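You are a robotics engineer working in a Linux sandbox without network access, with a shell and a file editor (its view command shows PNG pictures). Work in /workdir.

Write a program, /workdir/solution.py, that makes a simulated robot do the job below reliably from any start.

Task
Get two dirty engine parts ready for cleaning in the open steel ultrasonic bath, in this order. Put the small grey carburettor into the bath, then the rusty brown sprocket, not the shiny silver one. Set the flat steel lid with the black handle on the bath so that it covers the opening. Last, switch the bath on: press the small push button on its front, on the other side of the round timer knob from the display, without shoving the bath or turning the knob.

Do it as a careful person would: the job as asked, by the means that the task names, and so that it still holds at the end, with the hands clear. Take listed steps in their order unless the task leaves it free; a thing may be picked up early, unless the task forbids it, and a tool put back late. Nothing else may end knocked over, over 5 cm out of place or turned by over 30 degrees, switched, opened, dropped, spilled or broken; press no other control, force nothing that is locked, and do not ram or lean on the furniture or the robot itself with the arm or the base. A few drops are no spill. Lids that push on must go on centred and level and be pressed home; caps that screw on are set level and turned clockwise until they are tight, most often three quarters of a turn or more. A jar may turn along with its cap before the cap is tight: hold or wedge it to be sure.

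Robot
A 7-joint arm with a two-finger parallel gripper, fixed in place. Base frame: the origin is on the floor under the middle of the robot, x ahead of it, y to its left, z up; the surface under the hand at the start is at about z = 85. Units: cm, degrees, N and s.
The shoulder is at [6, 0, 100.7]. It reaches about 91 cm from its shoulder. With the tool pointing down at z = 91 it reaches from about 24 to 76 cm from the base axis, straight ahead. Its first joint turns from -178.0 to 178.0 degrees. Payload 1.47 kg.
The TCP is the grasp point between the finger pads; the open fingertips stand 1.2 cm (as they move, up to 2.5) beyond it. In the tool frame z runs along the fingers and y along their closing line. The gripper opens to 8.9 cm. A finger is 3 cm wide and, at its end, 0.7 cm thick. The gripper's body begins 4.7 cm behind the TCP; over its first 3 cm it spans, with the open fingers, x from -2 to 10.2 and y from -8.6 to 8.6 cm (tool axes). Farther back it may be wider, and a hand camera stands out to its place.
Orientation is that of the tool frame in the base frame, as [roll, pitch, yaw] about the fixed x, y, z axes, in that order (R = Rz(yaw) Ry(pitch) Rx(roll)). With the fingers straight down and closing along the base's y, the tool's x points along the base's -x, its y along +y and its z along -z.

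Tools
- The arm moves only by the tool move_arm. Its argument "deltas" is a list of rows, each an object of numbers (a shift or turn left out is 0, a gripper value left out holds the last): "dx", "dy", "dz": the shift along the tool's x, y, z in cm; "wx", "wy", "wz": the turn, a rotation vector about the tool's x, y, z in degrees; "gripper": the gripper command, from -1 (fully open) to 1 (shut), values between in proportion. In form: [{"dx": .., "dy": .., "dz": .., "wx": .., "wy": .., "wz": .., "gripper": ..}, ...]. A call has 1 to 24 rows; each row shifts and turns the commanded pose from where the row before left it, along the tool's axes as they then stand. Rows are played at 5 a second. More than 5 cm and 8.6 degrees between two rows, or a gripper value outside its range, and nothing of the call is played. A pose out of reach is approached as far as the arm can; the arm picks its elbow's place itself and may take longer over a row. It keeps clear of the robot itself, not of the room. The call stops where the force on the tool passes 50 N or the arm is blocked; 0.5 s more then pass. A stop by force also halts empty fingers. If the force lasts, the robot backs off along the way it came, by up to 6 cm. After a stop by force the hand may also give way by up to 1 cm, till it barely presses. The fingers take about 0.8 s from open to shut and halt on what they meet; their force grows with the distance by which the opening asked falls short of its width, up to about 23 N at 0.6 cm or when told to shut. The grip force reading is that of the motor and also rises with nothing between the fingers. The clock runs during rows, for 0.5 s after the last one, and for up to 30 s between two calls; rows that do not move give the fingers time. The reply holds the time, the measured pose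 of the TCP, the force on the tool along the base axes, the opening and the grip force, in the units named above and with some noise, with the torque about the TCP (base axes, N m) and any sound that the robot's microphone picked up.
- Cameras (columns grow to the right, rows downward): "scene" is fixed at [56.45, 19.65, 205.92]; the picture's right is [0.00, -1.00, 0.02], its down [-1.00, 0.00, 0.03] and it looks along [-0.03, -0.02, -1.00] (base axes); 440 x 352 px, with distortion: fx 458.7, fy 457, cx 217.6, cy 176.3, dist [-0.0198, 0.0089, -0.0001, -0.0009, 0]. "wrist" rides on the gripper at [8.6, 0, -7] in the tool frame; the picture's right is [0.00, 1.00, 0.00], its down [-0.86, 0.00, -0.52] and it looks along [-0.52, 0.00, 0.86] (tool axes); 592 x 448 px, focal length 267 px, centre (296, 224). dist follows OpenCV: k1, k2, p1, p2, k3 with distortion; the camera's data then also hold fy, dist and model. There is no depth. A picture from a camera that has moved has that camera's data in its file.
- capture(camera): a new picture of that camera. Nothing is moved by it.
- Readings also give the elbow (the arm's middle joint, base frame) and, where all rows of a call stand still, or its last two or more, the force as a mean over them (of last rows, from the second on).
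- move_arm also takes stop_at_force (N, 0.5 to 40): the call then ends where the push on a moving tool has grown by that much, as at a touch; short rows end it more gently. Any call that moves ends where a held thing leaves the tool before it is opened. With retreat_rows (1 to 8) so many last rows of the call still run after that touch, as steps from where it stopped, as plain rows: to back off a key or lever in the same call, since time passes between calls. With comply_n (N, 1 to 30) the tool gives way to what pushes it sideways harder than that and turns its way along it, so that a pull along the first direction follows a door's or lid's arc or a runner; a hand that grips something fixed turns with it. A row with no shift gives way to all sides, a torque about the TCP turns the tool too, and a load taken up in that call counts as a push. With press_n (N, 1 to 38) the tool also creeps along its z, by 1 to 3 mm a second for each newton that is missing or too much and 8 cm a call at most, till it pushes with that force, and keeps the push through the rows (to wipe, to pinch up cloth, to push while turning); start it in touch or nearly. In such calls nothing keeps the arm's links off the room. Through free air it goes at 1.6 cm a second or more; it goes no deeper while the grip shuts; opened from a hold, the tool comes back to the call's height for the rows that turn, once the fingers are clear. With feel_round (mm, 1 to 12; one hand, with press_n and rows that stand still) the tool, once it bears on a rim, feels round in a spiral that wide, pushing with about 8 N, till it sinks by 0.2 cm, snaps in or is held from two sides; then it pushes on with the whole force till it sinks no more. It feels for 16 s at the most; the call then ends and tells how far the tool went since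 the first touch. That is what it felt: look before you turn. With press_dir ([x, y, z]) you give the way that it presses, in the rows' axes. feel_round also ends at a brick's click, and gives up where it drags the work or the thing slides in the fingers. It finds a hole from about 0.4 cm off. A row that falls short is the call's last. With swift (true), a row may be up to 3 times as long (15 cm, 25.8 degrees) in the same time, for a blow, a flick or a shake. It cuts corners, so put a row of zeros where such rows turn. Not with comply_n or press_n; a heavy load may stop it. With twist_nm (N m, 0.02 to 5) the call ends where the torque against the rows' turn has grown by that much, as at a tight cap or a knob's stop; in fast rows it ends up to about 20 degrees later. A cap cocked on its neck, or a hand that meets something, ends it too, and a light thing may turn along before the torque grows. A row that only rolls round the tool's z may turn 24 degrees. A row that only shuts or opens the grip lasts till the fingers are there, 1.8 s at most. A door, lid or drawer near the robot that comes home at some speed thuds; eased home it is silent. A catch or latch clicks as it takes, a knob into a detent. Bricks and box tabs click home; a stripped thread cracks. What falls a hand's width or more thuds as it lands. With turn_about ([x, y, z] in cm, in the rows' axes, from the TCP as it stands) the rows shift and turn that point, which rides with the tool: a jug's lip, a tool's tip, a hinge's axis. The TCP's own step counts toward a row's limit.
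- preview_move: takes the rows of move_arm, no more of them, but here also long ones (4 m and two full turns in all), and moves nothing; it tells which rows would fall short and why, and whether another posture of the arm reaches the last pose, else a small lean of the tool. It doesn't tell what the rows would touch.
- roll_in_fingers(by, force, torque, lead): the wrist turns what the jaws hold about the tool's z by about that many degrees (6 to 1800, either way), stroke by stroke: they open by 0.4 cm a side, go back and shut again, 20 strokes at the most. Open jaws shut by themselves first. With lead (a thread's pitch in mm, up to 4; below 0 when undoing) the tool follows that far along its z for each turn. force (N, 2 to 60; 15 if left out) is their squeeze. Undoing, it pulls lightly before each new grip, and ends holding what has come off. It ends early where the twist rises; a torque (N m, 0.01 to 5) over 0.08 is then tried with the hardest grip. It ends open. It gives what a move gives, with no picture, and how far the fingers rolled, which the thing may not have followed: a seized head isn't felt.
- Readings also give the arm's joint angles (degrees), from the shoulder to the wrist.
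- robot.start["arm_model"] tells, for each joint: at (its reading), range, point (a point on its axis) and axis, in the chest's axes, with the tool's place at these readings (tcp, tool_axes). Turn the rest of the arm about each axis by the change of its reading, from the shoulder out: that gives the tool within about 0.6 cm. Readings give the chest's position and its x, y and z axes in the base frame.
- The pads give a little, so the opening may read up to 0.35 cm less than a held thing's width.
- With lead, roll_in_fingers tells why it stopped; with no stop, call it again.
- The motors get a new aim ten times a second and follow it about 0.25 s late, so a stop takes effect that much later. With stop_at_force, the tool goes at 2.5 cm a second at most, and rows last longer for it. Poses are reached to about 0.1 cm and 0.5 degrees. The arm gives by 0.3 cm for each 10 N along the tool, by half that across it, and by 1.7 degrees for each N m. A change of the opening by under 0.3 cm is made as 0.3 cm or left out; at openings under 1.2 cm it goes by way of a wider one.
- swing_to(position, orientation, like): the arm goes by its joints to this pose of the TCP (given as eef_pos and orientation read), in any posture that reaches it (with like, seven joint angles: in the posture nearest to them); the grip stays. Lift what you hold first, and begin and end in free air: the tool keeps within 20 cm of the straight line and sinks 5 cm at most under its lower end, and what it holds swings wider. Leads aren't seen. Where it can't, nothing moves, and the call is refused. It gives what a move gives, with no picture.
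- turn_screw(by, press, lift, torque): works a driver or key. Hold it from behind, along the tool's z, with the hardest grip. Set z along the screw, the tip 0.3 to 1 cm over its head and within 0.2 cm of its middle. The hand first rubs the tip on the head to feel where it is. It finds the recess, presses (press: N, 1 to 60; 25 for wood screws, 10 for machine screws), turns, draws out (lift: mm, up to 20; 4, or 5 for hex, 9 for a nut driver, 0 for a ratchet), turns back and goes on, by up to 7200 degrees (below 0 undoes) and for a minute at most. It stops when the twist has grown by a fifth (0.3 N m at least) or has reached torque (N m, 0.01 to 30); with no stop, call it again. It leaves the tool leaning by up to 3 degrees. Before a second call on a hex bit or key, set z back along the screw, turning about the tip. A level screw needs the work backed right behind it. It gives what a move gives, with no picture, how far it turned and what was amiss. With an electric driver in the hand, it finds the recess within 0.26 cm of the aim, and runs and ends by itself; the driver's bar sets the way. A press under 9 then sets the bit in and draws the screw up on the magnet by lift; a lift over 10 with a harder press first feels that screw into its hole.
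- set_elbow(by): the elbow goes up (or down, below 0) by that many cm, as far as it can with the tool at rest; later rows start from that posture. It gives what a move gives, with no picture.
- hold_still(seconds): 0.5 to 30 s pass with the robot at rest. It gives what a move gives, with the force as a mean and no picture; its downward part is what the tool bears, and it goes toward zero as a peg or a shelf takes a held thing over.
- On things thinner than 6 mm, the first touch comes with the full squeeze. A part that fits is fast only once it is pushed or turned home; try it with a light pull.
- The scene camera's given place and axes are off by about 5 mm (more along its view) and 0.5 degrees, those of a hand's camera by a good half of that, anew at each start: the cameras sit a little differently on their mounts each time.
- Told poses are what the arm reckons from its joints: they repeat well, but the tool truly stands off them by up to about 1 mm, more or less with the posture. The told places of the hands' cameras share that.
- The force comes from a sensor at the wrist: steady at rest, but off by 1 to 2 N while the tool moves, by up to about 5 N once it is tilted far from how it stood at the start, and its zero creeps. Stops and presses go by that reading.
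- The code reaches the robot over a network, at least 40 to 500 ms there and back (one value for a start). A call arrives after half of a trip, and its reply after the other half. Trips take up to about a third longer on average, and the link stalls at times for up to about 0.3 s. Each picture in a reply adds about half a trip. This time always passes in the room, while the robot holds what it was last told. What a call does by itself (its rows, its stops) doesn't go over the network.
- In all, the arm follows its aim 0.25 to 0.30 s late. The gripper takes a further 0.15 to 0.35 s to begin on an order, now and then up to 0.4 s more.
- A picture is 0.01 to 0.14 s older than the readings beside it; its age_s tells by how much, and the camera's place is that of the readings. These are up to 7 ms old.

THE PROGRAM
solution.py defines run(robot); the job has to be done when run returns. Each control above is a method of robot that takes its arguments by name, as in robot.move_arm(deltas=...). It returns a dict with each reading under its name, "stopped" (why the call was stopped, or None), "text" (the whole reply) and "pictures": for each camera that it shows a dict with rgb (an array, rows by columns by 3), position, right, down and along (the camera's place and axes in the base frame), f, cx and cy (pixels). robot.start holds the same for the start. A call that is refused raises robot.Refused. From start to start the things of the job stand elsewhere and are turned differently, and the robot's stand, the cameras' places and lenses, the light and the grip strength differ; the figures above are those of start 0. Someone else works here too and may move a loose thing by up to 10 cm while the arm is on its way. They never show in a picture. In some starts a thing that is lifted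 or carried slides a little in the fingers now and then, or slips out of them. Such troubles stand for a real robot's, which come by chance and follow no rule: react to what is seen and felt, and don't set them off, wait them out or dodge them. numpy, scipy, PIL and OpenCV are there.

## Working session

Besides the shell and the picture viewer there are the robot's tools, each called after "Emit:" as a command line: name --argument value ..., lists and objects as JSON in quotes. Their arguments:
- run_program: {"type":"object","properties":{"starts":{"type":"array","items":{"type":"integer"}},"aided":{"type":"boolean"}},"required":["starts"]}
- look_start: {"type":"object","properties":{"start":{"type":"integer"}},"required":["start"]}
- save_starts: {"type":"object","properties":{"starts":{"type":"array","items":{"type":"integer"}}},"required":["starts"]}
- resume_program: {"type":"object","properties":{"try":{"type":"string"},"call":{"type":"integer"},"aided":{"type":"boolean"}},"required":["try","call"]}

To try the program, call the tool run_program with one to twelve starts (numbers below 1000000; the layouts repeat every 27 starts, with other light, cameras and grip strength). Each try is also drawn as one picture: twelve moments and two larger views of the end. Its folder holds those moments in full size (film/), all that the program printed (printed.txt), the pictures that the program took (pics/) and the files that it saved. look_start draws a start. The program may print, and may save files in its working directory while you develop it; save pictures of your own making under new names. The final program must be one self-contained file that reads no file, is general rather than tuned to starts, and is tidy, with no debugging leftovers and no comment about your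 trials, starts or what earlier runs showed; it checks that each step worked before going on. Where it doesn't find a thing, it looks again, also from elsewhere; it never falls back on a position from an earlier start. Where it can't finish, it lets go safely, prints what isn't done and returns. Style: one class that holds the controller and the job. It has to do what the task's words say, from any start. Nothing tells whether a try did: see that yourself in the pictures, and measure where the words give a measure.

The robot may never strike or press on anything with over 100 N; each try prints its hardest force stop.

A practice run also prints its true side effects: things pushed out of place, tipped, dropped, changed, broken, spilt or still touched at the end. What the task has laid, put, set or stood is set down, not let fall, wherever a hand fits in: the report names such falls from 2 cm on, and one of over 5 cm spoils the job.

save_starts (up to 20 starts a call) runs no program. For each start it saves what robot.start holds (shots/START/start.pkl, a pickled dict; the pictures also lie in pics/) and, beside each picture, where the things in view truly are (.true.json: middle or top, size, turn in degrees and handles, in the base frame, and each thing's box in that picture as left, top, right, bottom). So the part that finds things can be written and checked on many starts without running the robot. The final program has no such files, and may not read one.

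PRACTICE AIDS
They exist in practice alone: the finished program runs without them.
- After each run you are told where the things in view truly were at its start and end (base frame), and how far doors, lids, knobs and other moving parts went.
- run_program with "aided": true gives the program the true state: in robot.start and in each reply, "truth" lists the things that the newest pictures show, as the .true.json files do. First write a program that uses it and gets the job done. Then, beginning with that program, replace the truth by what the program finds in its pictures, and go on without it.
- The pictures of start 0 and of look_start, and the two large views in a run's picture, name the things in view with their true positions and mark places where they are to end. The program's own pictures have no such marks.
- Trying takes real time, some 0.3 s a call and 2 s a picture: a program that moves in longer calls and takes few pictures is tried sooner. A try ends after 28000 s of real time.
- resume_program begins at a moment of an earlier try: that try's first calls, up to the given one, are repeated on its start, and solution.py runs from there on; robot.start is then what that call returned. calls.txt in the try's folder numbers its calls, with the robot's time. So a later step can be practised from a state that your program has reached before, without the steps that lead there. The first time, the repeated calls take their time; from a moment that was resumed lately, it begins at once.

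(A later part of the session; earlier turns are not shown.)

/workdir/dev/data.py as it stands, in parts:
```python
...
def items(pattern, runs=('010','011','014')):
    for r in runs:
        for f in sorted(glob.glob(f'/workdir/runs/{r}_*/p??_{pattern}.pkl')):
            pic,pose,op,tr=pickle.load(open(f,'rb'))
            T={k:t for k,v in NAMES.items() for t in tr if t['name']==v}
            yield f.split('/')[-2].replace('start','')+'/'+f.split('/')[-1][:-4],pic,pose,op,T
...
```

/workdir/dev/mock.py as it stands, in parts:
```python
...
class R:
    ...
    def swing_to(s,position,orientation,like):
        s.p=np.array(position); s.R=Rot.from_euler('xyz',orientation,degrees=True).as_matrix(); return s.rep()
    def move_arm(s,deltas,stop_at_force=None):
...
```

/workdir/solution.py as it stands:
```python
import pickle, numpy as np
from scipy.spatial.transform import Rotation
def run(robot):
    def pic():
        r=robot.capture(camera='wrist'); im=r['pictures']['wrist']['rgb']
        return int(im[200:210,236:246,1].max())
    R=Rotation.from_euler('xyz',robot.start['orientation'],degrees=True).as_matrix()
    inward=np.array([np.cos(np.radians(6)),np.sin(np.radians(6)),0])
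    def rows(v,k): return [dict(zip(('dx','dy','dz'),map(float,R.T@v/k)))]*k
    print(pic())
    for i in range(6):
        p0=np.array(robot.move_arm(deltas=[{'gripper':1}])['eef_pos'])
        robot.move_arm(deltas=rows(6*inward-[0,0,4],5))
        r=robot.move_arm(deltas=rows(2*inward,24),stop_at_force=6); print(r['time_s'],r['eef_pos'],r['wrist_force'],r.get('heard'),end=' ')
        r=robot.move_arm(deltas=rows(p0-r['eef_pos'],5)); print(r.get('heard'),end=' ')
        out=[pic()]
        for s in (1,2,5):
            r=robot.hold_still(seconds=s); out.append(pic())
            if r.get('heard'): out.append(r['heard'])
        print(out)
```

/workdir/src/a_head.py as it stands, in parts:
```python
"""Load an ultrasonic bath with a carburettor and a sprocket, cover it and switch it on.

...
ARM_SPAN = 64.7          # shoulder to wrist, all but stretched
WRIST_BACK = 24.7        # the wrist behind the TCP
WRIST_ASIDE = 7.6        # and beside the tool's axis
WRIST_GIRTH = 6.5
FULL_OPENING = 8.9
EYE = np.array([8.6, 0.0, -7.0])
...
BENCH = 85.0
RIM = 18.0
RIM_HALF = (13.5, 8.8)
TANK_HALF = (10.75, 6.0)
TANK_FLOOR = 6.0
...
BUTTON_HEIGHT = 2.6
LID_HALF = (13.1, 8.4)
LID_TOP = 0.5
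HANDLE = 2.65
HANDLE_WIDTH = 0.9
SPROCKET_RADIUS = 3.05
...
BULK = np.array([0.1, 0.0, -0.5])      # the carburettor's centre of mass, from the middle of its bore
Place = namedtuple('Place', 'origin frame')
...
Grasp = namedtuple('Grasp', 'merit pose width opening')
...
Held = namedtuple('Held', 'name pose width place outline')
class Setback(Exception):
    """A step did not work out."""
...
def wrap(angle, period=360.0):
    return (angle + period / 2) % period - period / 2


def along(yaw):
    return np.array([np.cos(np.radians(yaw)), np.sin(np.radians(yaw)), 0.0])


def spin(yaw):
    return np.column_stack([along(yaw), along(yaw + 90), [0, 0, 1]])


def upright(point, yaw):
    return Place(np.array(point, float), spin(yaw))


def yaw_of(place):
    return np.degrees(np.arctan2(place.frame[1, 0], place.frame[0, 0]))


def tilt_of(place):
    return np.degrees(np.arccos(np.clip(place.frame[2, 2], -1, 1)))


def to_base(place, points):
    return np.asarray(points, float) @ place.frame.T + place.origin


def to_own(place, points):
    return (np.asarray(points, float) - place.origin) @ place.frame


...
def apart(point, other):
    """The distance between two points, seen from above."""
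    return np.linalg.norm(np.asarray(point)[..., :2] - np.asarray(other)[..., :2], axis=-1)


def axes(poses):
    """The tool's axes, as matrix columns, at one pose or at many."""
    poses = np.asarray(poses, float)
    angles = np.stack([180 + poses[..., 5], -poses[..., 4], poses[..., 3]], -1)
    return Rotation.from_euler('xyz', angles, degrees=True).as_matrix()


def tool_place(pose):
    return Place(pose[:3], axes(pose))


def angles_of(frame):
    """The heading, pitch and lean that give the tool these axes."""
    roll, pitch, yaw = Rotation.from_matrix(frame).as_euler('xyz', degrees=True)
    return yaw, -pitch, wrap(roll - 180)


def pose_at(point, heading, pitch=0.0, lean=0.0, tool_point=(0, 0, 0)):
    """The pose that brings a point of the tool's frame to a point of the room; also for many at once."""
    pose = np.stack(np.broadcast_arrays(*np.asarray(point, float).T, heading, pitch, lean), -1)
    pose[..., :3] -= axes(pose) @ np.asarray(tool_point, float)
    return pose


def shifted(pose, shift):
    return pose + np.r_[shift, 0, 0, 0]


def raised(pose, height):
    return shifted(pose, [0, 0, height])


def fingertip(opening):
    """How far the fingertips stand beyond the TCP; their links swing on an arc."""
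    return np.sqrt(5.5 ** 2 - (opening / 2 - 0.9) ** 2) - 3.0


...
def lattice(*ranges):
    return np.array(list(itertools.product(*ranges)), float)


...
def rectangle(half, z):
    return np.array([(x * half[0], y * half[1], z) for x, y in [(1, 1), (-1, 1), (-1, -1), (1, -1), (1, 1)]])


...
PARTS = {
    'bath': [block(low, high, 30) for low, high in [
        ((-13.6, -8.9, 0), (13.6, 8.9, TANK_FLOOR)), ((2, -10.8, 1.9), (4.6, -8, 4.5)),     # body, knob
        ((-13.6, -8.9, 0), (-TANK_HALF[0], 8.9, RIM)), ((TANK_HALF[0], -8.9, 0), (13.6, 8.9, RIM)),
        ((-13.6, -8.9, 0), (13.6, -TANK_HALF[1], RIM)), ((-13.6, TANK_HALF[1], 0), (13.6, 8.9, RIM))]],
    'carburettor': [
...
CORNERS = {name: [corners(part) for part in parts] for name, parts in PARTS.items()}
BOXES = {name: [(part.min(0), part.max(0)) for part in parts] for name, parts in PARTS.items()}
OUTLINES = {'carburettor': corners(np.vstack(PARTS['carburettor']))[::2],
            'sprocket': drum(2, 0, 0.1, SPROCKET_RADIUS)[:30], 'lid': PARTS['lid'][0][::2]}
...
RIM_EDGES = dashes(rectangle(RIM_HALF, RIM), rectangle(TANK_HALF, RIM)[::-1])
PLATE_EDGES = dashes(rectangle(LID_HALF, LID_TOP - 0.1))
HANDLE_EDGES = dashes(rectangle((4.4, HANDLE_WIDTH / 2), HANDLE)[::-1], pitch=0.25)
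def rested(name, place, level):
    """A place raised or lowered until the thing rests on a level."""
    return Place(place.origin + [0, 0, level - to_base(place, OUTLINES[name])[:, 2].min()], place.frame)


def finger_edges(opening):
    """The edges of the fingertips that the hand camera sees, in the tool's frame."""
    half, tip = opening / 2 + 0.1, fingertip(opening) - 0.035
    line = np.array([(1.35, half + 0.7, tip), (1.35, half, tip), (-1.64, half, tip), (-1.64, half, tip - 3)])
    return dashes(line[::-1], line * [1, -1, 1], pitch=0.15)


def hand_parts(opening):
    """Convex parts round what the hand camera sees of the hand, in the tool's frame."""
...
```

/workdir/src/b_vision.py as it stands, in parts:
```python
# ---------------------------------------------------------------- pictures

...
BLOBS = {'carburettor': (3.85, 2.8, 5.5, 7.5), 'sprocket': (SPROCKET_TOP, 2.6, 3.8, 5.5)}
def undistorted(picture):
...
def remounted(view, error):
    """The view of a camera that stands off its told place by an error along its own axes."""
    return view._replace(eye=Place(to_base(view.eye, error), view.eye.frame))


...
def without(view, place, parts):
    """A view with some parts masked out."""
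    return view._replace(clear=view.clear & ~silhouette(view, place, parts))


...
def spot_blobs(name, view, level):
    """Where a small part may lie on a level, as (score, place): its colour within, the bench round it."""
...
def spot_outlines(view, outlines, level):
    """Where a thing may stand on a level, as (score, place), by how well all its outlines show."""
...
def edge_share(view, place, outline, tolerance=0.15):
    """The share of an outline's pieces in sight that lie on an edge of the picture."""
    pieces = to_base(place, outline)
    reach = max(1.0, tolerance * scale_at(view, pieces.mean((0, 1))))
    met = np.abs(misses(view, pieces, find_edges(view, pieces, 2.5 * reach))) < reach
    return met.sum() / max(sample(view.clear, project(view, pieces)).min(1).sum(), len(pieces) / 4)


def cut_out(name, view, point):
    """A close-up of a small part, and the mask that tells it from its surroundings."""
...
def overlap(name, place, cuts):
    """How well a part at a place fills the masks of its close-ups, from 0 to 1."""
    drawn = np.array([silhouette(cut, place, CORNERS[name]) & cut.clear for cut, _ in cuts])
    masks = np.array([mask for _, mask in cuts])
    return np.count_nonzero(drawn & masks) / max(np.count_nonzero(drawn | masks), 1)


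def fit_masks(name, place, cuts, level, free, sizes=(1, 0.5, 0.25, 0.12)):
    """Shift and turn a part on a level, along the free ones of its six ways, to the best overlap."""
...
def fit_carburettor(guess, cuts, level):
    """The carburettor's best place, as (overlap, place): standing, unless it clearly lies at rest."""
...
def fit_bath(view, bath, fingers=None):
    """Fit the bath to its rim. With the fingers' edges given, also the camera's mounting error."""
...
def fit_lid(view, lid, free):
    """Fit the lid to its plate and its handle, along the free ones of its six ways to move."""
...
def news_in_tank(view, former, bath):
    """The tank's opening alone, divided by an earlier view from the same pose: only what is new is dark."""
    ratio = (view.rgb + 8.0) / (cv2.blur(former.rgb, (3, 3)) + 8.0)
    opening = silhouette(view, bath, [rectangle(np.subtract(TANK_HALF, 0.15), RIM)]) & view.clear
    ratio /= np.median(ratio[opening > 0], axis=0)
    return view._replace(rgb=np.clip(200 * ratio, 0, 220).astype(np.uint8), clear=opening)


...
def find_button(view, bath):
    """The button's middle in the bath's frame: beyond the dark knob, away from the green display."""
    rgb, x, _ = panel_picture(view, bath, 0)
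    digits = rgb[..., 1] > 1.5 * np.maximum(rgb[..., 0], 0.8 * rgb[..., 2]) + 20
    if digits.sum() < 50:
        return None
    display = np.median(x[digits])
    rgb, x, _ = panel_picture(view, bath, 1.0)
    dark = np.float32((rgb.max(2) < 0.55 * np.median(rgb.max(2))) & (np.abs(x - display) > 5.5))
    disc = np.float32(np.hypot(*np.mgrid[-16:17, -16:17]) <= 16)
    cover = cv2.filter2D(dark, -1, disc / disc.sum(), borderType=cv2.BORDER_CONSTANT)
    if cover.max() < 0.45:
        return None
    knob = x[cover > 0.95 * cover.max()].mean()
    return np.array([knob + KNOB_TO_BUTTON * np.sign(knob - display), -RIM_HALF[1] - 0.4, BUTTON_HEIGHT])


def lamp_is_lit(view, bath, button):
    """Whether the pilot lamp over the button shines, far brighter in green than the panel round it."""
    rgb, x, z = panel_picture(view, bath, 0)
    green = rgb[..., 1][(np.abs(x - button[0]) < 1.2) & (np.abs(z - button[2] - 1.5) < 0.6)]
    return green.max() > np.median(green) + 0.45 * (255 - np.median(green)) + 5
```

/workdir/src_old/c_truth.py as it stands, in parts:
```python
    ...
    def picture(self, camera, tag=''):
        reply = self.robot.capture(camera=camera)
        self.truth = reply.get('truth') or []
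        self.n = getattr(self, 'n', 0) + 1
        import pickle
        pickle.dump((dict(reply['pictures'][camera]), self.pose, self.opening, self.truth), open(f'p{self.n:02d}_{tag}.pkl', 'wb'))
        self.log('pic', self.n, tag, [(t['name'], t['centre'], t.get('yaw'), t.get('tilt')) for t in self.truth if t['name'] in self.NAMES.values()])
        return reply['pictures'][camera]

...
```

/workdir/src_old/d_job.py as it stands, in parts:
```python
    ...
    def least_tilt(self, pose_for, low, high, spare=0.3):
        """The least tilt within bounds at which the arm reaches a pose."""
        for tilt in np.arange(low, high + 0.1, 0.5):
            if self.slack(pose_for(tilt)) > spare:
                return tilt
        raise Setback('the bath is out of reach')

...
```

```bash
cd /workdir && sed -i 's/panel_picture(view, bath, 1.0)/panel_picture(view, bath, 0.75)/' src/b_vision.py && cat > build.sh <<'E'
cd /workdir; cat src/a_head.py src/b_vision.py src/c_ctrl.py src/d_eyes.py src/e_job.py > solution.py
if [ "$1" = final ]; then sed -i '/# DEV$/d' solution.py; fi
E
cat > src/c_ctrl.py <<'E'
class BathJob:
    """The arm's controller, its eyes and the job."""

    def __init__(self, robot):
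        self.robot = robot
        self.shoulder = np.add(robot.start['chest position'], robot.start['arm_model']['point'][0])
        self.places = {}            # where each thing was last seen or put
        self.hints = {}             # for a thing whose place is not known, a point to look at first
        self.mount = np.zeros(3)    # how far the hand camera stands off its told place
        self.lookout = None         # the pose over the bath, and the view from it before the present step
        self.held = None            # the thing in the fingers
        self.exit = []              # the stations from the hand's work back into free air
        self.retakes = 0            # how often a fallen part has been reached for in the tank
        self.read(robot.start)

    # ------------------------------------------------------- reach and room

    def bearing(self, point):
        """The direction of a point, seen from the shoulder."""
        offset = np.asarray(point)[..., :2] - self.shoulder[:2]
        return np.degrees(np.arctan2(offset[..., 1], offset[..., 0]))

    def wrist(self, poses):
        """The wrist's position and the last joint's angle, with the elbow up."""
        frames = axes(poses)
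        hub = poses[..., :3] - WRIST_BACK * frames[..., 2]
        inward = np.einsum('...i,...ij->...j', self.shoulder - hub, frames[..., :2])
        inward /= np.linalg.norm(inward, axis=-1, keepdims=True)
        wrist = hub + WRIST_ASIDE * np.einsum('...ij,...j->...i', frames[..., :2], inward)
        return wrist, np.degrees(np.arctan2(inward[..., 1], -inward[..., 0]))

    def slack(self, poses):
        """The reach to spare at each pose; below zero it is not reached."""
        wrist, roll = self.wrist(poses)
        stretch = np.linalg.norm(wrist - self.shoulder, axis=-1)
        return np.min([ARM_SPAN - stretch, stretch - 23, apart(wrist, self.shoulder) - 9,
                       (160 - np.abs(roll)) / 5], axis=0)

    def gaps(self, poses, opening=None, skip=None):
        """For each pose, the gaps between the known things and the points of the hand and its load."""
        poses = np.atleast_2d(poses)
        outline = hand_outline(round(self.opening if opening is None else opening, 1))
        if self.held:
            outline = np.vstack([outline, self.held.outline])
        points = outline @ axes(poses).transpose(0, 2, 1) + poses[:, None, :3]
        points = np.concatenate([points, self.wrist(poses)[0][:, None]], axis=1)
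        gaps = np.full(points.shape[:2], 99, np.float32)
        for name in self.places.keys() - {skip}:
            own = np.moveaxis(to_own(self.places[name], points), 2, 0).astype(np.float32, order='C')
            for low, high in np.float32(BOXES[name])[..., None, None]:
                beyond = np.maximum(low - own, own - high)
                outside = np.sqrt(np.sum(np.maximum(beyond, 0) ** 2, axis=0))
                gaps = np.minimum(gaps, outside + np.minimum(beyond.max(0), 0))
        gaps[:, -1] -= WRIST_GIRTH
        return gaps

    def clearance(self, poses, opening=None, skip=None):
        """The least of those gaps at each pose."""
        poses = np.atleast_2d(poses)
        batches = np.array_split(poses, 1 + len(poses) // 100)
        return np.concatenate([self.gaps(batch, opening, skip).min(1) for batch in batches])

    def level_under(self, point, skip=None):
        """The height of the surface that a thing at this point rests on."""
        if 'bath' in self.places:
            own = np.abs(to_own(self.places['bath'], point)[:2])
            if np.all(own < TANK_HALF):
                return BENCH + TANK_FLOOR
            if np.all(own < RIM_HALF):
                return BENCH + RIM
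        if 'lid' in self.places.keys() - {skip} and np.all(np.abs(to_own(self.places['lid'], point)[:2]) < LID_HALF):
            return self.places['lid'].origin[2] + LID_TOP
        return BENCH

    def in_tank(self, point):
        return self.level_under(point) == BENCH + TANK_FLOOR and point[2] < BENCH + RIM - 1

    # ---------------------------------------------------------------- paths

    def path(self, stations, arc=False):
        """Closely spaced poses through the stations, straight or in arcs round the shoulder.

        The heading turns the way round that keeps the last joint off its limit.
        """
        stations = np.array(stations, float)
        bearings = self.bearing(stations)
        stations[:, 3] = bearings + wrap(stations[:, 3] - bearings)
        poses = [stations[:1]]
        for a, b in zip(stations, stations[1:]):
            count = 2 + int(max(np.linalg.norm(b[:3] - a[:3]) / 1.5, np.abs(b[3:] - a[3:]).max() / 4))
            leg = np.linspace(a, b, count)
            if arc:
                turn = np.radians(np.linspace(self.bearing(a), self.bearing(b), count))
                radius = np.linspace(apart(a, self.shoulder), apart(b, self.shoulder), count)
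                leg[:, :2] = self.shoulder[:2] + radius[:, None] * np.c_[np.cos(turn), np.sin(turn)]
            poses.append(leg[1:])
        return np.vstack(poses)

    def route(self, start, goal):
        """A free way between two poses: direct, or else by way of two higher ones."""
        needs = [(min(2.0, self.clearance(end)[0] - 0.15), min(0.4, self.slack(end) - 0.05)) for end in (start, goal)]

        def free(a, b, gap, spare):
            poses = self.path([a, b], arc=True)
            return self.slack(poses).min() >= spare and self.clearance(poses).min() >= gap

        def outlets(pose, gap, spare):
            sidesteps = [(0, 0), (-8, 0), *itertools.product([4, 9, 16, 26], [0, -45, 45, -85, 85])]
            for (distance, side), height in itertools.product(sidesteps, [0, 110, 116, 122]):
                via = shifted(pose, -distance * along(self.bearing(pose) + side))
                via[2] = max(pose[2], height)
                if height > pose[2] or height == 0:
                    yield via, functools.lru_cache(functools.partial(free, pose, via, gap, spare))

        loosest = np.min(needs, axis=0)
        if free(start, goal, *loosest):
            return self.path([start, goal], arc=True)
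        pairs = list(itertools.product(outlets(start, *needs[0]), outlets(goal, *needs[1])))
        ways = np.array([[start, first[0], last[0], goal] for first, last in pairs])
        lengths = np.linalg.norm(np.diff(ways[..., :3], axis=1), axis=2).sum(1)
        for index in np.argsort(lengths, kind='stable'):
            (first, first_free), (last, last_free) = pairs[index]
            if first_free() and last_free() and free(first, last, *loosest):
                return self.path(ways[index], arc=True)
        raise Setback('no free way for the arm')

    def way_out(self, pose, opening=None, skip=None, straight=3.0):
        """Stations from a pose up into free air: a straight leg, then always the roomiest step."""
        sunk = self.in_tank(pose)
        way = [pose, raised(pose, straight) if sunk else shifted(pose, -straight * axes(pose)[:, 2])]
        steps = lattice([-0.5, 0, 0.5], [-0.5, 0, 0.5], [1.5], [0], [-3, 0, 3], [-2.5, 0, 2.5])
        effort = np.abs(steps) @ [0.05, 0.05, 0, 0, 0.02, 0.02]
        top = BENCH + RIM + 5 if sunk else pose[2] + 5
        while way[-1][2] < top or self.clearance(way[-1], opening)[0] < 2.0:
            if len(way) > 20:
                raise Setback('no way up into free air')
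            options = way[-1] + steps
            room = np.column_stack([self.gaps(options, opening, skip), self.slack(options), np.full(len(steps), 1.5)])
            way.append(options[np.argmin(0.1 * np.log(np.exp(-np.maximum(room, -5) / 0.1).sum(1)) + effort)])
        return np.array(way)

    # ----------------------------------------------------------- controller

    def read(self, reply):
        roll, pitch, yaw = reply['orientation']
        self.pose = np.array([*reply['eef_pos'], yaw, -pitch, wrap(roll - 180)])
        self.opening = reply['width']
        self.view = None
        self.reply = reply  # DEV
        return reply

    def play(self, poses, **options):
        """Play the rows that lead through some poses; tell why the call stopped, if it did."""
        frames = axes(poses)
        shifts = np.einsum('nij,ni->nj', frames[:-1], np.diff(poses[:, :3], axis=0))
        turns = Rotation.from_matrix(frames[:-1].transpose(0, 2, 1) @ frames[1:]).as_rotvec(degrees=True)
        rows = [dict(zip(('dx', 'dy', 'dz', 'wx', 'wy', 'wz'), row)) for row in np.hstack([shifts, turns]).tolist()]
        stopped = self.read(self.robot.move_arm(deltas=rows, **options))['stopped']
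        self.log('play', poses[-1], '->', self.pose, self.reply['wrist_force'], self.opening, np.round(self.reply['joint angles']), (stopped or '')[:60], self.reply.get('heard') or '', self.reply['time_s'])  # DEV
        if self.held and self.opening < self.held.width - 0.75:
            name, self.held = self.held.name, None
            self.hints[name] = self.pose[:3]
            raise Setback(f'the {name} slipped out of the fingers')
        return stopped

    def follow(self, poses, step=4.0, turn=8.0, **options):
        """Play a path, by at most `step` cm and `turn` degrees a row; tell why it stopped, if it did."""
        moves = np.diff(poses, axis=0)
        effort = np.r_[0, np.cumsum(1e-6 + np.maximum(
            np.linalg.norm(moves[:, :3], axis=1) / step, np.abs(moves[:, 3:]).sum(1) / turn))]
        easing = [0.25, 0.5, 0.75] if step > 1 else []
        pace = np.r_[easing, np.ones(int(max(0, np.ceil(effort[-1] - 2 * sum(easing))))), easing[::-1]]
        marks = np.r_[0, np.cumsum(pace)] / pace.sum() * effort[-1]
        aims = np.column_stack([np.interp(marks, effort, column) for column in poses.T])
        for chunk in np.array_split(aims[1:], -(-len(pace) // 24)):
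            start = self.pose + np.r_[0, 0, 0, 360 * np.round((chunk[0, 3] - self.pose[3]) / 360), 0, 0]
            stopped = self.play(np.vstack([start, chunk]), **options)
            if stopped:
                return stopped
            if not self.is_at(chunk[-1], 1.0):
                raise Setback('the arm fell short of its aim')
        return None

    def is_at(self, pose, tolerance):
        return (np.linalg.norm(self.pose[:3] - pose[:3]) < tolerance
                and np.abs(wrap(self.pose[3:] - pose[3:])).max() < 4 * tolerance)

    def move(self, poses, **pace):
        """Follow a path on which nothing should be in the way."""
        stopped = self.follow(poses, **pace)
        if stopped:
            raise Setback('the arm was stopped: ' + stopped)

    def go(self, *stations, step=1.5):
        """Go straight through the stations."""
        self.move(self.path([self.pose, *stations]), step=step, turn=5.0)

    def travel(self, goal):
        """Go to a pose through free air."""
        if not self.is_at(goal, 0.3):
            self.move(self.route(self.pose, goal), **(dict(step=3.0, turn=6.0) if self.held else {}))

    def feel(self, *stations, force=3.0, step=0.2):
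        """Creep through the stations; tell whether a touch ended it."""
        return bool(self.follow(self.path([self.pose, *stations]), step=step, turn=1.5, stop_at_force=force))

    def leave(self):
        """Back out into free air, from the nearest point of the way out."""
        if len(self.exit):
            way = self.path(self.exit)
            nearest = np.argmin(np.linalg.norm(way[:, :3] - self.pose[:3], axis=1))
            if nearest + 1 < len(way):
                self.go(*way[nearest + 1:])
            self.exit = []

    def swing(self, pose):
        """Go to a pose by the joints, into the posture with the elbow upright."""
        like = [self.bearing(pose), 0, 0, 80, 0, 100, -self.wrist(pose)[1]]
        self.read(self.robot.swing_to(
            position=pose[:3].tolist(), like=[float(angle) for angle in like],
            orientation=[float(wrap(180 + pose[5])), float(-pose[4]), float(wrap(pose[3]))]))
        self.log('swing', pose, self.reply['joint angles'])  # DEV

    def set_opening(self, opening):
        opening = np.clip(opening, 0, FULL_OPENING)
        if abs(opening - self.opening) > 0.15:
            self.read(self.robot.move_arm(deltas=[{'gripper': float(1 - 2 * opening / FULL_OPENING)}]))
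            self.log('opening', opening, self.opening, self.reply['gripper_force'], self.reply['wrist_force'], self.pose)  # DEV

    def grip(self, name, width):
        """Shut the fingers on a thing and check its width."""
        asked = max(0.0, width - 1.4)
        self.set_opening(asked)
        if not max(asked + 0.35, width - 0.9) < self.opening < width + 0.7:
            raise Setback(f'the fingers did not get the {name}')
        place, tool = self.places.pop(name), tool_place(self.pose)
        self.held = Held(name, self.pose, self.opening, Place(to_own(tool, place.origin), tool.frame.T @ place.frame),
                         to_own(tool, to_base(place, OUTLINES[name])))

    def release(self):
        """Let go of what has been set down, and back out."""
        held, tool = self.held, tool_place(self.pose)
        self.held = None
        self.set_opening(held.width + (2.0 if held.name == 'lid' else 1.0))
        self.places[held.name] = Place(to_base(tool, held.place.origin), tool.frame @ held.place.frame)
        self.exit = self.way_out(self.pose, skip=held.name)
        self.leave()

    def log(self, *a):  # DEV
        with np.printoptions(precision=2, suppress=True, linewidth=250), open('log.txt', 'a') as f:  # DEV
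            print(*[round(float(x), 2) if isinstance(x, (float, np.floating)) else x for x in a], file=f)  # DEV

E
cat >> src/a_head.py <<'E'
@functools.lru_cache
def hand_outline(opening):
    """Points on the fingers, their links, the body, the housings and the flange, in the tool's frame."""
    half, tip = opening / 2, fingertip(opening)
    knuckle = [np.interp(opening, [0, 2.9, 6.2, 8.9], values)
               for values in ([5.2, 6.5, 7.85, 8.7], [-3.7, -4.5, -5.7, -6.8])]
    side = [lattice([-1.55, -0.5, 0.5, 1.55], [half, half + 0.7], [tip]),
            lattice([-1.55, 1.55], [half + 1.3], tip - np.array([1, 2.5, 4.2])),
            *(lattice([-0.7, 0.7], [y], [z]) for y, z in np.linspace([half + 1.7, tip - 4.6], knuckle, 8))]
    parts = side + [points * [1, -1, 1] for points in side]
    for x, z in np.linspace([2.3, -4.8], [3.8, -15.6], 8):
        parts.append(lattice([-x, 0, x], [-5.1, -2, 2, 5.1], [z]))
    housings = [np.linspace([7.4, -7.9], [9.7, -6.6], 5), [[10.8, -8.6], [8.6, -9.9], [6, -10.6]],
                np.linspace([-5.42, -8.15], [-5.42, -12], 10), [[-4.2, -8.15]]]
    parts += [lattice([x], [-1.5, 1.5], [z]) for x, z in np.vstack(housings)]
    parts += [[5 * along(angle) + [0, 0, z] for angle in range(0, 360, 45)] for z in (-17, -21, -25)]
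    return np.vstack(parts)


def pinches(points):
    """Firm ways to pinch a body, given as points in the tool's axes, as rows of (x, y, tip's z, width).

    In each the body is as thick right between the pads as it is wide in all that the fingers sweep.
    """
    cell, size = 0.25, 56
    cells = tuple(np.round(points[:, [0, 2]] / cell).astype(int).T + size // 2)
    left, right = np.full((2, size, size), -20, np.float32)
    np.maximum.at(left, cells, points[:, 1])
    np.maximum.at(right, cells, -points[:, 1])

    def swept(image, half, lead):
        """The most within `half` cm to each side, up to `lead` cm beyond the tip."""
        wide = np.maximum.accumulate(cv2.dilate(image, np.ones((1 + 2 * round(half / cell), 1))), axis=1)
        return wide[:, np.clip(np.arange(size) + round(lead / cell), 0, size - 1)]

    left, right = (cv2.morphologyEx(side, cv2.MORPH_CLOSE, np.ones((2, 2))) for side in (left, right))
    width = swept(left, 1.75, 0.25) + swept(right, 1.75, 0.25)
    firm = (swept(left + right, 1.0, -0.75) > np.maximum(width - 0.25, 1.5)) & (swept(left, 2.0, -4.5) < -10)
    middle = (swept(left, 1.75, 0.25) - swept(right, 1.75, 0.25)) / 2
    x, z = cell * (np.array(np.nonzero(firm)) - size // 2)
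    return np.column_stack([x, middle[firm], z, width[firm]])


E
cat > src/d_eyes.py <<'E'
    # ----------------------------------------------------------------- eyes

    def look(self):
        """What the hand camera sees from here."""
        if self.view is None:
            picture = self.robot.capture(camera='wrist')['pictures']['wrist']
            self.keep(picture)  # DEV
            self.view = undistorted(picture)
        return without(remounted(self.view, self.mount), tool_place(self.pose), hand_parts(self.opening))

    def keep(self, picture):  # DEV
        import pickle, sys  # DEV
        self.n = getattr(self, 'n', 0) + 1  # DEV
        tag = sys._getframe(2).f_code.co_name + '_' + sys._getframe(3).f_code.co_name  # DEV
        pickle.dump((dict(picture), self.pose, self.opening, dict(mount=self.mount, places={k: tuple(v) for k, v in self.places.items()})), open(f'p{self.n:02d}_{tag}.pkl', 'wb'))  # DEV
        self.log('pic', self.n, tag)  # DEV
    # DEV
    def overview(self, picture):
        """A picture of the scene camera, without the hand."""
        return without(undistorted(picture), tool_place(self.pose), [lattice([-6, 11], [-9, 9], [-16, 2])])

    def look_pose(self, point, distance, side=0.0):
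        """A free pose from which the hand camera looks down on a point, turned to one side if asked."""
        farther, pitch, turn = lattice([0, 5, 10], [20, 30, 10, 40, 0, 50], [0, 30, -30]).T
        poses = pose_at(point, self.bearing(point) + side + turn, pitch - 20 * (side != 0), 0, EYE)
        poses[:, :3] -= axes(poses) @ [-0.4, 0, 0.92] * (distance + farther)[:, None]
        free = (self.slack(poses) > 0.5) & (self.clearance(poses, FULL_OPENING) > 2.5)
        return poses[np.argmax(free)] if free.any() else None

    def look_from(self, pose):
        self.travel(pose)
        self.set_opening(FULL_OPENING)
        return self.look()

    def unhidden(self, view, level):
        """A view without what the bath hides of a level."""
        if 'bath' in self.places and level < BENCH + RIM:
            return without(view, self.places['bath'], CORNERS['bath'])
        return view

    def spot(self, name, view):
        """Likely places of a thing in a view, within reach and out of the tank, the likeliest first."""
        if name == 'bath':
            found = spot_outlines(view, [RIM_EDGES], BENCH)
        else:
            search = (functools.partial(spot_blobs, name) if name in BLOBS else
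                      lambda seen, level: spot_outlines(seen, [PLATE_EDGES, HANDLE_EDGES], level))
            found = search(self.unhidden(view, BENCH), BENCH)
            if 'bath' in self.places:
                found += [(score, place) for score, place in search(view, BENCH + RIM)
                          if np.all(np.abs(to_own(self.places['bath'], place.origin)[:2]) < np.add(RIM_HALF, 0.5))
                          and (name == 'lid' or self.level_under(place.origin) != BENCH + TANK_FLOOR)]
        found.sort(key=lambda sighting: -sighting[0])
        self.log('spot', name, [(round(float(s), 2), p.origin.round(1).tolist()) for s, p in found[:4]])  # DEV
        return [place for _, place in found if 20 < apart(place.origin, self.shoulder) < 88]

    def clues(self, name):
        """Points where a thing may be: where it was, then what shows from ever more sides."""
        if name in self.places:
            yield self.places.pop(name).origin
        if name in self.hints:
            yield self.hints.pop(name)
        ahead = self.bearing(self.places['bath'].origin) if 'bath' in self.places else 0.0
        bearings = np.unique(np.clip(ahead + np.array([-55, -20, 20, 55]), -75, 75))
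        for bearing, pitch in itertools.product(sorted(bearings, key=lambda angle: abs(angle - ahead)), [32, 8]):
            view = self.look_from(pose_at(self.shoulder + 44 * along(bearing) + [0, 0, 20], bearing, pitch))
            yield from (place.origin for place in self.spot(name, view)[:2])
        view = self.overview(self.robot.capture(camera='scene')['pictures']['scene'])
        yield from (place.origin for place in self.spot(name, view)[:3])

    def find(self, name):
        """Look for a thing until its place has been measured from near by."""
        measure = {'bath': self.measure_bath, 'lid': self.measure_lid}.get(name, functools.partial(self.measure_part, name))
        tried = []
        for point in self.clues(name):
            if sum(apart(point, other) < 3 for other in tried) < 2:
                tried.append(point)
                guess = self.close_in(name, point)
                place = guess and measure(guess)
                if place:
                    self.log('FOUND', name, place.origin, yaw_of(place), tilt_of(place))  # DEV
                    self.places[name] = place
                    return
        raise Setback(f'the {name} is not to be seen')

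    def close_in(self, name, point):
        """Look down on a point, then on what is spotted near it, until that stands in mid-view."""
        for _ in range(3):
            if name == 'bath':
                pose = self.look_pose([*(point - 2 * along(self.bearing(point)))[:2], BENCH + RIM], 24)
            else:
                level = BENCH + RIM if self.level_under(point) > BENCH + 2 else BENCH
                pose = self.look_pose([*point[:2], level + 2], 27 if level == BENCH else 22)
            if pose is None:
                return None
            near = [place for place in self.spot(name, self.look_from(pose)) if apart(place.origin, point) < 20]
            if not near or apart(near[0].origin, point) < 4:
                return near[0] if near else None
            point = near[0].origin
        return None

    def measure_bath(self, guess):
        """Fit the bath, with its front toward the robot, and with it the hand camera's mounting."""
        if to_own(guess, self.shoulder)[1] > 0:
            guess = upright(guess.origin, yaw_of(guess) + 180)
        view = self.look()
        bath, error = fit_bath(view, guess, to_base(tool_place(self.pose), finger_edges(self.opening)))
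        share = edge_share(remounted(view, error), bath, RIM_EDGES)
        self.log('bath', share, error)  # DEV
        if share < 0.7:
            return None
        self.mount = self.mount + error
        self.lookout = self.pose, self.look()
        return bath

    def measure_lid(self, guess):
        view = self.unhidden(self.look(), guess.origin[2])
        lid = fit_lid(view, guess, [0, 1, 5])
        shares = [edge_share(view, lid, edges, 0.25) for edges in (PLATE_EDGES, HANDLE_EDGES)]
        self.log('lid', np.array(shares))  # DEV
        return lid if min(shares) > 0.3 and sum(shares) > 0.9 else None

    def measure_part(self, name, guess):
        """Fit a small part to its silhouettes; the carburettor needs them from several sides."""
        level = BENCH + RIM if guess.origin[2] > BENCH + RIM - 1 else self.level_under([*guess.origin[:2], 0])
        level = BENCH if level == BENCH + TANK_FLOOR else level
        guess = rested(name, guess, level)
        cuts = [cut_out(name, self.unhidden(self.look(), level), guess.origin)]
        if name == 'sprocket':
            score, place = fit_masks(name, guess, cuts, level, [0, 1])
        else:
            score, place = fit_carburettor(guess, cuts, level)
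            for side in (70, -70):
                pose = self.look_pose(guess.origin, 26, side)
                if score > 0.65 and pose is not None and (len(cuts) < 2 or score < 0.86 or tilt_of(place) > 1):
                    self.log('part', name, score, place.origin, tilt_of(place))  # DEV
                    cuts.append(cut_out(name, self.unhidden(self.look_from(pose), level), guess.origin))
                    score, place = fit_carburettor(guess, cuts, level)
        self.log('part', name, score, place.origin, tilt_of(place))  # DEV
        return place if score > 0.74 else None

    def check_bath(self):
        """Go over the bath, note any small shift of it, and give the view."""
        view = self.look_from(self.lookout[0])
        bath = fit_bath(view, self.places['bath'])[0]
        if edge_share(view, bath, RIM_EDGES) > 0.8:
            self.places['bath'] = bath
        return view

    def find_in_tank(self, name):
        """Tell whether a part has come into the tank during this step, and note its place."""
        view = news_in_tank(self.check_bath(), self.lookout[1], self.places['bath'])
        floor = BENCH + TANK_FLOOR
        found = [(score, place) for score, place in spot_blobs(name, view, floor) if self.in_tank(place.origin)]
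        self.log('tank', name, [(round(float(s), 2), p.origin.round(1).tolist()) for s, p in found])  # DEV
        if not found:
            return False
        guess = max(found, key=lambda sighting: sighting[0])[1]
        cuts = [cut_out(name, view, guess.origin)]
        fit = fit_masks(name, guess, cuts, floor, [0, 1]) if name == 'sprocket' else fit_carburettor(guess, cuts, floor)
        self.log('IN TANK', name, fit[0], fit[1].origin, to_own(self.places['bath'], fit[1].origin), tilt_of(fit[1]))  # DEV
        self.places[name] = fit[1]
        return True

    def confirm(self, name):
        """Check with a fresh look that a thing still is where it was measured."""
        place = self.places[name]
        if self.in_tank(place.origin):
            return
        view = self.unhidden(self.look(), place.origin[2] + 1)
        if name == 'lid':
            score = max(edge_share(view, place, edges, 0.6) for edges in (PLATE_EDGES, HANDLE_EDGES))
        else:
            score = overlap(name, place, [cut_out(name, view, place.origin)])
        self.log('confirm', name, score)  # DEV
        if score < 0.55:
            raise Setback(f'the {name} is no longer where it was')

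E
cat > src/e_job.py <<'E'
    # --------------------------------------------------------------- grasps

    def far_end(self):
        """The sign of the bath's own x at the end that is farther from the robot."""
        return 1.0 if to_own(self.places['bath'], self.shoulder)[0] < 0 else -1.0

    def least_tilt(self, poses, tilts):
        """Of poses with ever more tilt, the tilt of the first that the arm reaches."""
        reached = self.slack(poses) > 0.3
        if not reached.any():
            raise Setback('the bath is out of reach')
        return tilts[np.argmax(reached)]

    def carburettor_grasps(self, place):
        """Pinches near its centre of mass, high and narrow, with about the pitch that the tank asks for."""
        bath, end, tilts = self.places['bath'], self.far_end(), np.arange(12.0, 48)
        inside = to_base(bath, [6 * end, -1.2, TANK_FLOOR + 6])
        least = self.least_tilt(pose_at(inside, yaw_of(bath) + 90, tilts, -6 * end, (0, 0, 2.4)), tilts)
        bulk = to_base(place, BULK)
        body = to_base(place, np.vstack(PARTS['carburettor'])) - bulk
        sunk = self.in_tank(bulk)
        turns = [-24, -12, 0, 12, 24] if sunk else range(0, 360, 15)
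        for turn, extra, lean in itertools.product(turns, [0, 6, 14, -6, -12], [0, -8, 8] if sunk else [0]):
            angles = yaw_of(bath) + 90 + turn, least + extra, lean
            frame = axes([0, 0, 0, *angles])
            x, y, z, width = pinches(body @ frame).T
            tips = np.column_stack([x, y, z]) @ frame.T
            height = tips[:, 2] - body[:, 2].min()
            lever = np.linalg.norm((tips - frame[:, 2])[:, :2], axis=1)
            merit = (np.minimum(height, 4.5) - 0.6 * np.maximum(height - 4.5, 0) - 2 * lever - 0.8 * width
                     - max(0.1 * extra, -0.3 * extra) - 1.5 * abs(frame[:, 1] @ place.frame[:, 0]) * (tilt_of(place) < 10))
            merit[(height < 1.2) | (width > 5.2)] = -np.inf
            for index in np.argsort(-merit)[:12:4]:
                if np.isfinite(merit[index]):
                    pose = pose_at(bulk + tips[index], *angles, (0, 0, fingertip(width[index])))
                    yield Grasp(3 * merit[index], pose, width[index], width[index] + 1.9)

    def sprocket_grasps(self, place):
        """Across its teeth, as upright as the room allows, from a little above what it lies on."""
        width, bath = 2 * SPROCKET_RADIUS, self.places['bath']
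        if self.in_tank(place.origin):
            choices = itertools.product(yaw_of(bath) + 90 + np.arange(-8, 9, 4), [19, 21, 24], [0.6, 0.2, -0.3, -0.8, -1.3])
        else:
            choices = itertools.product(self.bearing(place.origin) + np.arange(-150, 151, 15), [0, 6, 12, 18, 24, 30], [0.7])
        for heading, pitch, overhang in choices:
            corner = place.origin - overhang * along(heading) + [0, 0, 0.9]
            pose = pose_at(corner, heading, pitch, 0, (-1.55, 0, fingertip(width + 1.7)))
            yield Grasp(3 * overhang - 0.8 * pitch - abs(wrap(heading - self.bearing(corner))) / 60, pose, width, width + 1.7)

    def lid_grasps(self, place):
        """By the handle's middle, leaning about it as far as the arm must to reach over the bath."""
        bath, tilts = self.places['bath'], np.arange(10.0, 45)
        pinch = (0, 0, fingertip(HANDLE_WIDTH) - 1.0)
        over = to_base(bath, [0, 0, RIM + HANDLE + 2.5])
        least = self.least_tilt(pose_at(over, yaw_of(bath), 0, tilts, pinch), tilts)
        for side, sign, extra in itertools.product([0, 180], [1, -1], [0, 4, 8]):
            frame = place.frame @ axes([0, 0, 0, side, 0, sign * (least + extra)])
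            yield Grasp(-0.2 * extra, pose_at(to_base(place, [0, 0, HANDLE]), *angles_of(frame), pinch), HANDLE_WIDTH, 3.0)

    def best_grasp(self, name):
        """The best grasp that the arm reaches with room round the hand, if there is one."""
        place = self.places[name]
        offers = {'carburettor': self.carburettor_grasps, 'sprocket': self.sprocket_grasps, 'lid': self.lid_grasps}
        sunk = self.in_tank(place.origin)
        best, best_score = None, -np.inf
        for grasp in sorted(offers[name](place), key=lambda grasp: -grasp.merit):
            if grasp.merit + 9 < best_score:
                break
            back = [0, 0, 3] if sunk else -4 * axes(grasp.pose)[:, 2]
            poses = np.array([grasp.pose, shifted(grasp.pose, back)])
            slack, gap = self.slack(poses).min(), self.clearance(poses, grasp.opening, skip=name).min()
            score = grasp.merit + min(slack, 3) + 3 * min(gap, 2)
            if slack > 0.1 and gap > (0.05 if sunk else 0.35) and score > best_score:
                best, best_score = grasp, score
        self.log('grasp', name, best, best_score)  # DEV
        return best

    def take(self, name):
        """Take a thing that has just been measured, and lift it into free air."""
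        grasp = self.best_grasp(name)
        if grasp is None:
            raise Setback(f'there is no way to grasp the {name}')
        way = self.way_out(grasp.pose, grasp.opening, skip=name, straight=4.0)
        self.set_opening(grasp.opening)
        self.travel(way[-1])
        self.exit = way
        self.confirm(name)
        if self.feel(*way[-2::-1], force=4, step=0.45):
            raise Setback(f'the fingers met something on their way to the {name}')
        self.confirm(name)
        if name == 'sprocket':
            if not self.feel(raised(grasp.pose, -2.0), force=2.5, step=0.12):
                raise Setback('the fingers did not find what the sprocket lies on')
            self.go(raised(self.pose, fingertip(grasp.width) - fingertip(grasp.opening)))
        try:
            self.grip(name, grasp.width)
        except Setback:
            self.set_opening(grasp.opening)
            raise
        self.exit = self.way_out(self.pose, straight=2.0)
        self.leave()

    # -------------------------------------------------------------- the job

    def berth(self):
        """The pose in the tank that brings the held part nearest to the floor, level and with room round it.

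        The carburettor goes to the far end, which leaves the rest of the floor to the sprocket.
        """
        bath, held = self.places['bath'], self.held
        liking = self.far_end() * (1.0 if held.name == 'carburettor' else -0.2)
        options = []
        for turn, pitch, lean in lattice([0, -12, 12], [12, 14, 16, 18, 20, 23, 26, 30, 34], [0, -7, 7]):
            angles = yaw_of(bath) + 90 + turn, pitch, lean
            frame = axes([0, 0, 0, *angles])
            load = held.outline @ frame.T @ bath.frame
            low, high = -np.array(TANK_HALF) + 0.15 - load.min(0)[:2], np.array(TANK_HALF) - 0.15 - load.max(0)[:2]
            x, y, lift = lattice(np.linspace(low[0], high[0], 19), np.linspace(low[1], high[1], 7), np.arange(0.5, 4.6, 0.2)).T
            poses = pose_at(to_base(bath, np.column_stack([x, y, TANK_FLOOR + lift - load[:, 2].min()])), *angles)
            tilt = tilt_of(Place(0, frame @ axes(held.pose).T @ spin(0)))
            cost = 6 * lift + 0.2 * tilt + 0.03 * abs(turn) + 0.3 * y * (held.name == 'carburettor') - liking * x
            options.append(np.column_stack([cost, poses])[self.slack(poses) > 0.15])
        options = np.vstack(options)
        options = options[np.argsort(options[:, 0])]
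        best, best_cost = None, np.inf
        for batch in np.array_split(options, 1 + len(options) // 300):
            if not len(batch) or batch[0, 0] > best_cost:
                break
            gap = self.clearance(batch[:, 1:], held.width + 1.0)
            cost = np.where(gap > 0.03, batch[:, 0] + 8 * np.maximum(0.45 - gap, 0), np.inf)
            if cost.min() < best_cost:
                best, best_cost = batch[np.argmin(cost), 1:], cost.min()
        if best is None:
            raise Setback(f'there is no room in the tank for the {held.name}')
        return best

    def load_extent(self, pose):
        """The held part's lowest and highest own coordinates in the bath's frame, at a pose."""
        load = to_own(self.places['bath'], to_base(tool_place(pose), self.held.outline))
        return load.min(0), load.max(0)

    def set_in_tank(self):
        """Lower the held part until it meets the tank's floor, and let go."""
        berth = self.berth()
        back = self.places['bath'].frame[:, 1]
        way = self.way_out(berth, straight=1.0)
        self.log('berth', berth, to_own(self.places['bath'], berth[:3]), self.load_extent(berth), self.clearance(way), self.slack(way))  # DEV
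        self.travel(way[-1])
        self.exit = way
        halt = min(3, len(way) - 1)
        if self.feel(*way[:halt - 1:-1], force=4, step=0.5):
            raise Setback(f'the {self.held.name} or the hand met the bath')
        if TANK_HALF[1] - self.load_extent(berth)[1][1] < 0.3:      # so near the back wall, go by touch
            beside = raised(berth, 3.0)
            if self.feel(shifted(beside, -0.5 * back), shifted(beside, 0.7 * back), force=2, step=0.12):
                berth = shifted(berth, ((self.pose - beside)[:3] @ back - 0.15) * back)
            self.log('wall', (self.pose - beside)[:3] @ back)  # DEV
            self.go(raised(berth, 3.0), step=0.3)
            way = [berth]
        floor = raised(berth, TANK_FLOOR - self.load_extent(berth)[0][2])
        self.feel(*way[halt - 1::-1], raised(floor, -0.8), force=3, step=0.15)
        self.log('down', self.pose - floor)  # DEV
        if self.pose[2] - floor[2] > min(berth[2] - floor[2] + 1.8, 4.2):
            raise Setback(f'the {self.held.name} did not get down into the tank')
        self.release()

    def load(self, name):
        """Put a part into the bath. One that has fallen in is taken up again and set down, if it can be."""
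        if not self.find_in_tank(name):
            self.find(name)
        elif self.retakes < 3 and self.best_grasp(name):
            self.retakes += 1
        else:
            print(f'The {name} is in the bath, but it fell in and could not be taken up again.')
            return
        self.take(name)
        self.set_in_tank()
        if not self.find_in_tank(name):
            raise Setback(f'the {name} is not in the tank')

    def cover(self):
        """Set the lid on the bath and check that it overlaps the opening all round."""
        self.check_bath()
        self.find('lid')
        self.take('lid')
        bath, held = self.places['bath'], self.held
        frames = [spin(yaw_of(bath) + side) @ held.place.frame.T for side in (0, 180)]
        seat = max((pose_at(to_base(bath, [0, 0, RIM]), *angles_of(frame), held.place.origin) for frame in frames),
                   key=self.slack)
        self.travel(raised(seat, 2.5))
        self.exit = np.array([seat, raised(seat, 2.5)])
        touched = self.feel(raised(seat, -1.5), force=3.5, step=0.15)
        self.log('seat', touched, self.pose - seat)  # DEV
        if not touched:
            raise Setback('the lid did not meet the rim')
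        self.release()
        self.check_bath()
        seen = [place for place in self.spot('lid', self.look()) if place.origin[2] > BENCH + RIM - 1]
        lid = self.measure_lid(seen[0]) if seen else None
        if lid is None:
            raise Setback('the lid does not show on the bath')
        self.places['lid'] = lid
        self.log('LID ON', to_own(bath, lid.origin), wrap(yaw_of(lid) - yaw_of(bath), 180))  # DEV
        if np.any(np.abs(to_own(lid, to_base(bath, rectangle(TANK_HALF, RIM)))[:, :2]) > np.subtract(LID_HALF, 1.0)):
            raise Setback('the lid does not cover the opening well')

    def switch_on(self):
        """Press the button with the shut fingers, unless the lamp over it is lit, and check that it is."""
        bath = self.places['bath']
        inward = bath.frame[:, 1]

        def pressing(button, short):
            pose = pose_at(to_base(bath, button), yaw_of(bath), 0, 48, (0, -0.7, fingertip(0)))
            return shifted(pose, -short * inward + [0, 0, max(0, 0.65 * (short - 1))])

        for x in (9.5, 5.0, 0.0, -6.0):
            button = find_button(self.look_from(pressing([x, -RIM_HALF[1], BUTTON_HEIGHT], 7.5)), bath)
            if button is not None:
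                break
        else:
            raise Setback('the button is not to be seen')
        self.log('button', button)  # DEV
        way = np.array([pressing(button, short) for short in (1, 7)])
        self.travel(way[1])
        if lamp_is_lit(self.look(), bath, button):
            return
        self.set_opening(0)
        self.exit = way
        if self.feel(way[0], force=4, step=0.45):
            raise Setback('the fingers met something before the button')
        depths = np.r_[np.linspace(0, 1.9, 23), 1.3, 0.7]
        self.play(np.array([shifted(self.pose, depth * inward) for depth in depths]), stop_at_force=6, retreat_rows=2)
        self.leave()
        if not lamp_is_lit(self.look(), bath, button):
            raise Setback('the lamp has not come on')

    def survey(self):
        """Note roughly where the things are, and bring the arm into its working posture."""
        view = self.overview(self.robot.start['pictures']['scene'])
        for name in ('bath', 'lid', 'carburettor', 'sprocket'):
            for place in self.spot(name, view)[:1]:
                self.places[name] = place
        for limit in (60, 30, 0):
            bearing = np.clip(self.bearing(self.pose), -limit, limit)
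            try:
                return self.swing(pose_at(self.shoulder + 36 * along(bearing) + [0, 0, 26], bearing))
            except self.robot.Refused:
                continue

    def recover(self):
        """Get back into free air with empty fingers; what they hold goes back to where it was taken."""
        self.leave()
        if self.held:
            way = self.way_out(self.held.pose, straight=2.0)
            self.travel(way[-1])
            self.exit = way
            self.feel(*way[-2::-1], raised(way[0], -1.0), force=3, step=0.3)
            self.release()

    def attempt(self, step, *arguments, tries=7):
        """Try a step until it has worked; give the last setback if it never does."""
        trouble = None
        for _ in range(tries):
            try:
                self.recover()
                step(*arguments)
                return None
            except (Setback, self.robot.Refused) as setback:
                trouble = setback
                self.log('SETBACK', setback)  # DEV
                print(self.reply['time_s'], setback)  # DEV
        return trouble

    def withdraw(self):
        """Take the open hand clear of everything."""
        bearing = np.clip(self.bearing(self.pose), -60, 60)
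        self.travel(pose_at(self.shoulder + 40 * along(bearing) + [0, 0, 18], bearing))
        self.set_opening(FULL_OPENING)

    def run(self):
        steps = [('put the carburettor into the bath', self.load, 'carburettor'),
                 ('put the sprocket into the bath', self.load, 'sprocket'),
                 ('set the lid on the bath', self.cover),
                 ('switch the bath on', self.switch_on)]
        self.survey()
        for index, (_, step, *arguments) in enumerate(steps):
            trouble = self.attempt(self.find, 'bath', tries=2) if step != self.switch_on else None
            trouble = trouble or self.attempt(step, *arguments)
            if trouble:
                print(f'Not done, as {trouble}:', '; '.join(task for task, *_ in steps[index:]))
                break
        self.attempt(self.withdraw, tries=3)


def run(robot):
    BathJob(robot).run()
E
sh build.sh; cat dev/mock.py
```

```text
import sys,json,pickle,time,os,numpy as np
sys.path.insert(0,'/workdir'); os.chdir('/tmp')
import solution as S
from scipy.spatial.transform import Rotation as Rot
def truth(s):
    t={}
    for c in ('scene','wrist'):
        for x in json.load(open(f'/workdir/shots/{s}/pics/000_{c}.true.json'))['things']: t.setdefault(x['name'],x)
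    return list(t.values())
class R:
    class Refused(Exception): pass
    def __init__(s,n):
        s.start=pickle.load(open(f'/workdir/shots/{n}/start.pkl','rb')); s.start['truth']=truth(n)
        s.p=np.array(s.start['eef_pos']); s.R=Rot.from_euler('xyz',s.start['orientation'],degrees=True).as_matrix(); s.w=8.9; s.t=0
    def rep(s,stopped=None):
        return {'eef_pos':s.p.tolist(),'orientation':Rot.from_matrix(s.R).as_euler('xyz',degrees=True).tolist(),'width':s.w,'wrist_force':[0,0,0],'joint angles':[0]*7,'gripper_force':0,'stopped':stopped,'time_s':s.t,'text':''}
    def swing_to(s,position,orientation,like):
        s.p=np.array(position); s.R=Rot.from_euler('xyz',orientation,degrees=True).as_matrix(); return s.rep()
    def move_arm(s,deltas,stop_at_force=None):
        assert 1<=len(deltas)<=24
        for r in deltas:
            s.t+=.2
            if 'gripper' in r:
                w=(1-r['gripper'])/2*8.9
                s.w={1.4:2.6,4.9:6.05}.get(round(w,1),w)
                if w<.01 and s.p[2]<92 and abs(s.R[2,1])<.68: s.w=.8
                continue
            d=np.array([r['dx'],r['dy'],r['dz']]); w=np.array([r['wx'],r['wy'],r['wz']])
            assert np.linalg.norm(d)<=5 and np.linalg.norm(w)<=8.6,(d,w)
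            s.p=s.p+s.R@d; s.R=s.R@Rot.from_rotvec(w,degrees=True).as_matrix()
            if stop_at_force:
                j=s.job; pose=j.read(s.rep()) and j.pose
                if s.p[2]+s.R[2,2]*S.fingertip(s.w)<85.0 or j.clearance(pose,s.w,j.held.outline if j.held else None,only='bath')<0: return s.rep('force')
        return s.rep()
class J(S.BathJob):
    def picture(s,c,tag=''): s.truth=s.robot.start['truth']
    def log(s,*a):
        if a[0] in ('choice','way','SETBACK'):
            with np.printoptions(precision=2,suppress=True,linewidth=200): s.lines.append(' '.join(map(str,a)))
if __name__=='__main__':
  for n in (map(int,sys.argv[1:]) if sys.argv[1:] else range(27)):
    r=R(n); t=time.time(); j=J(r); j.lines=[]; r.job=j; j.run()
    print(n,round(time.time()-t,1),round(r.t),' | '.join(j.lines))
```

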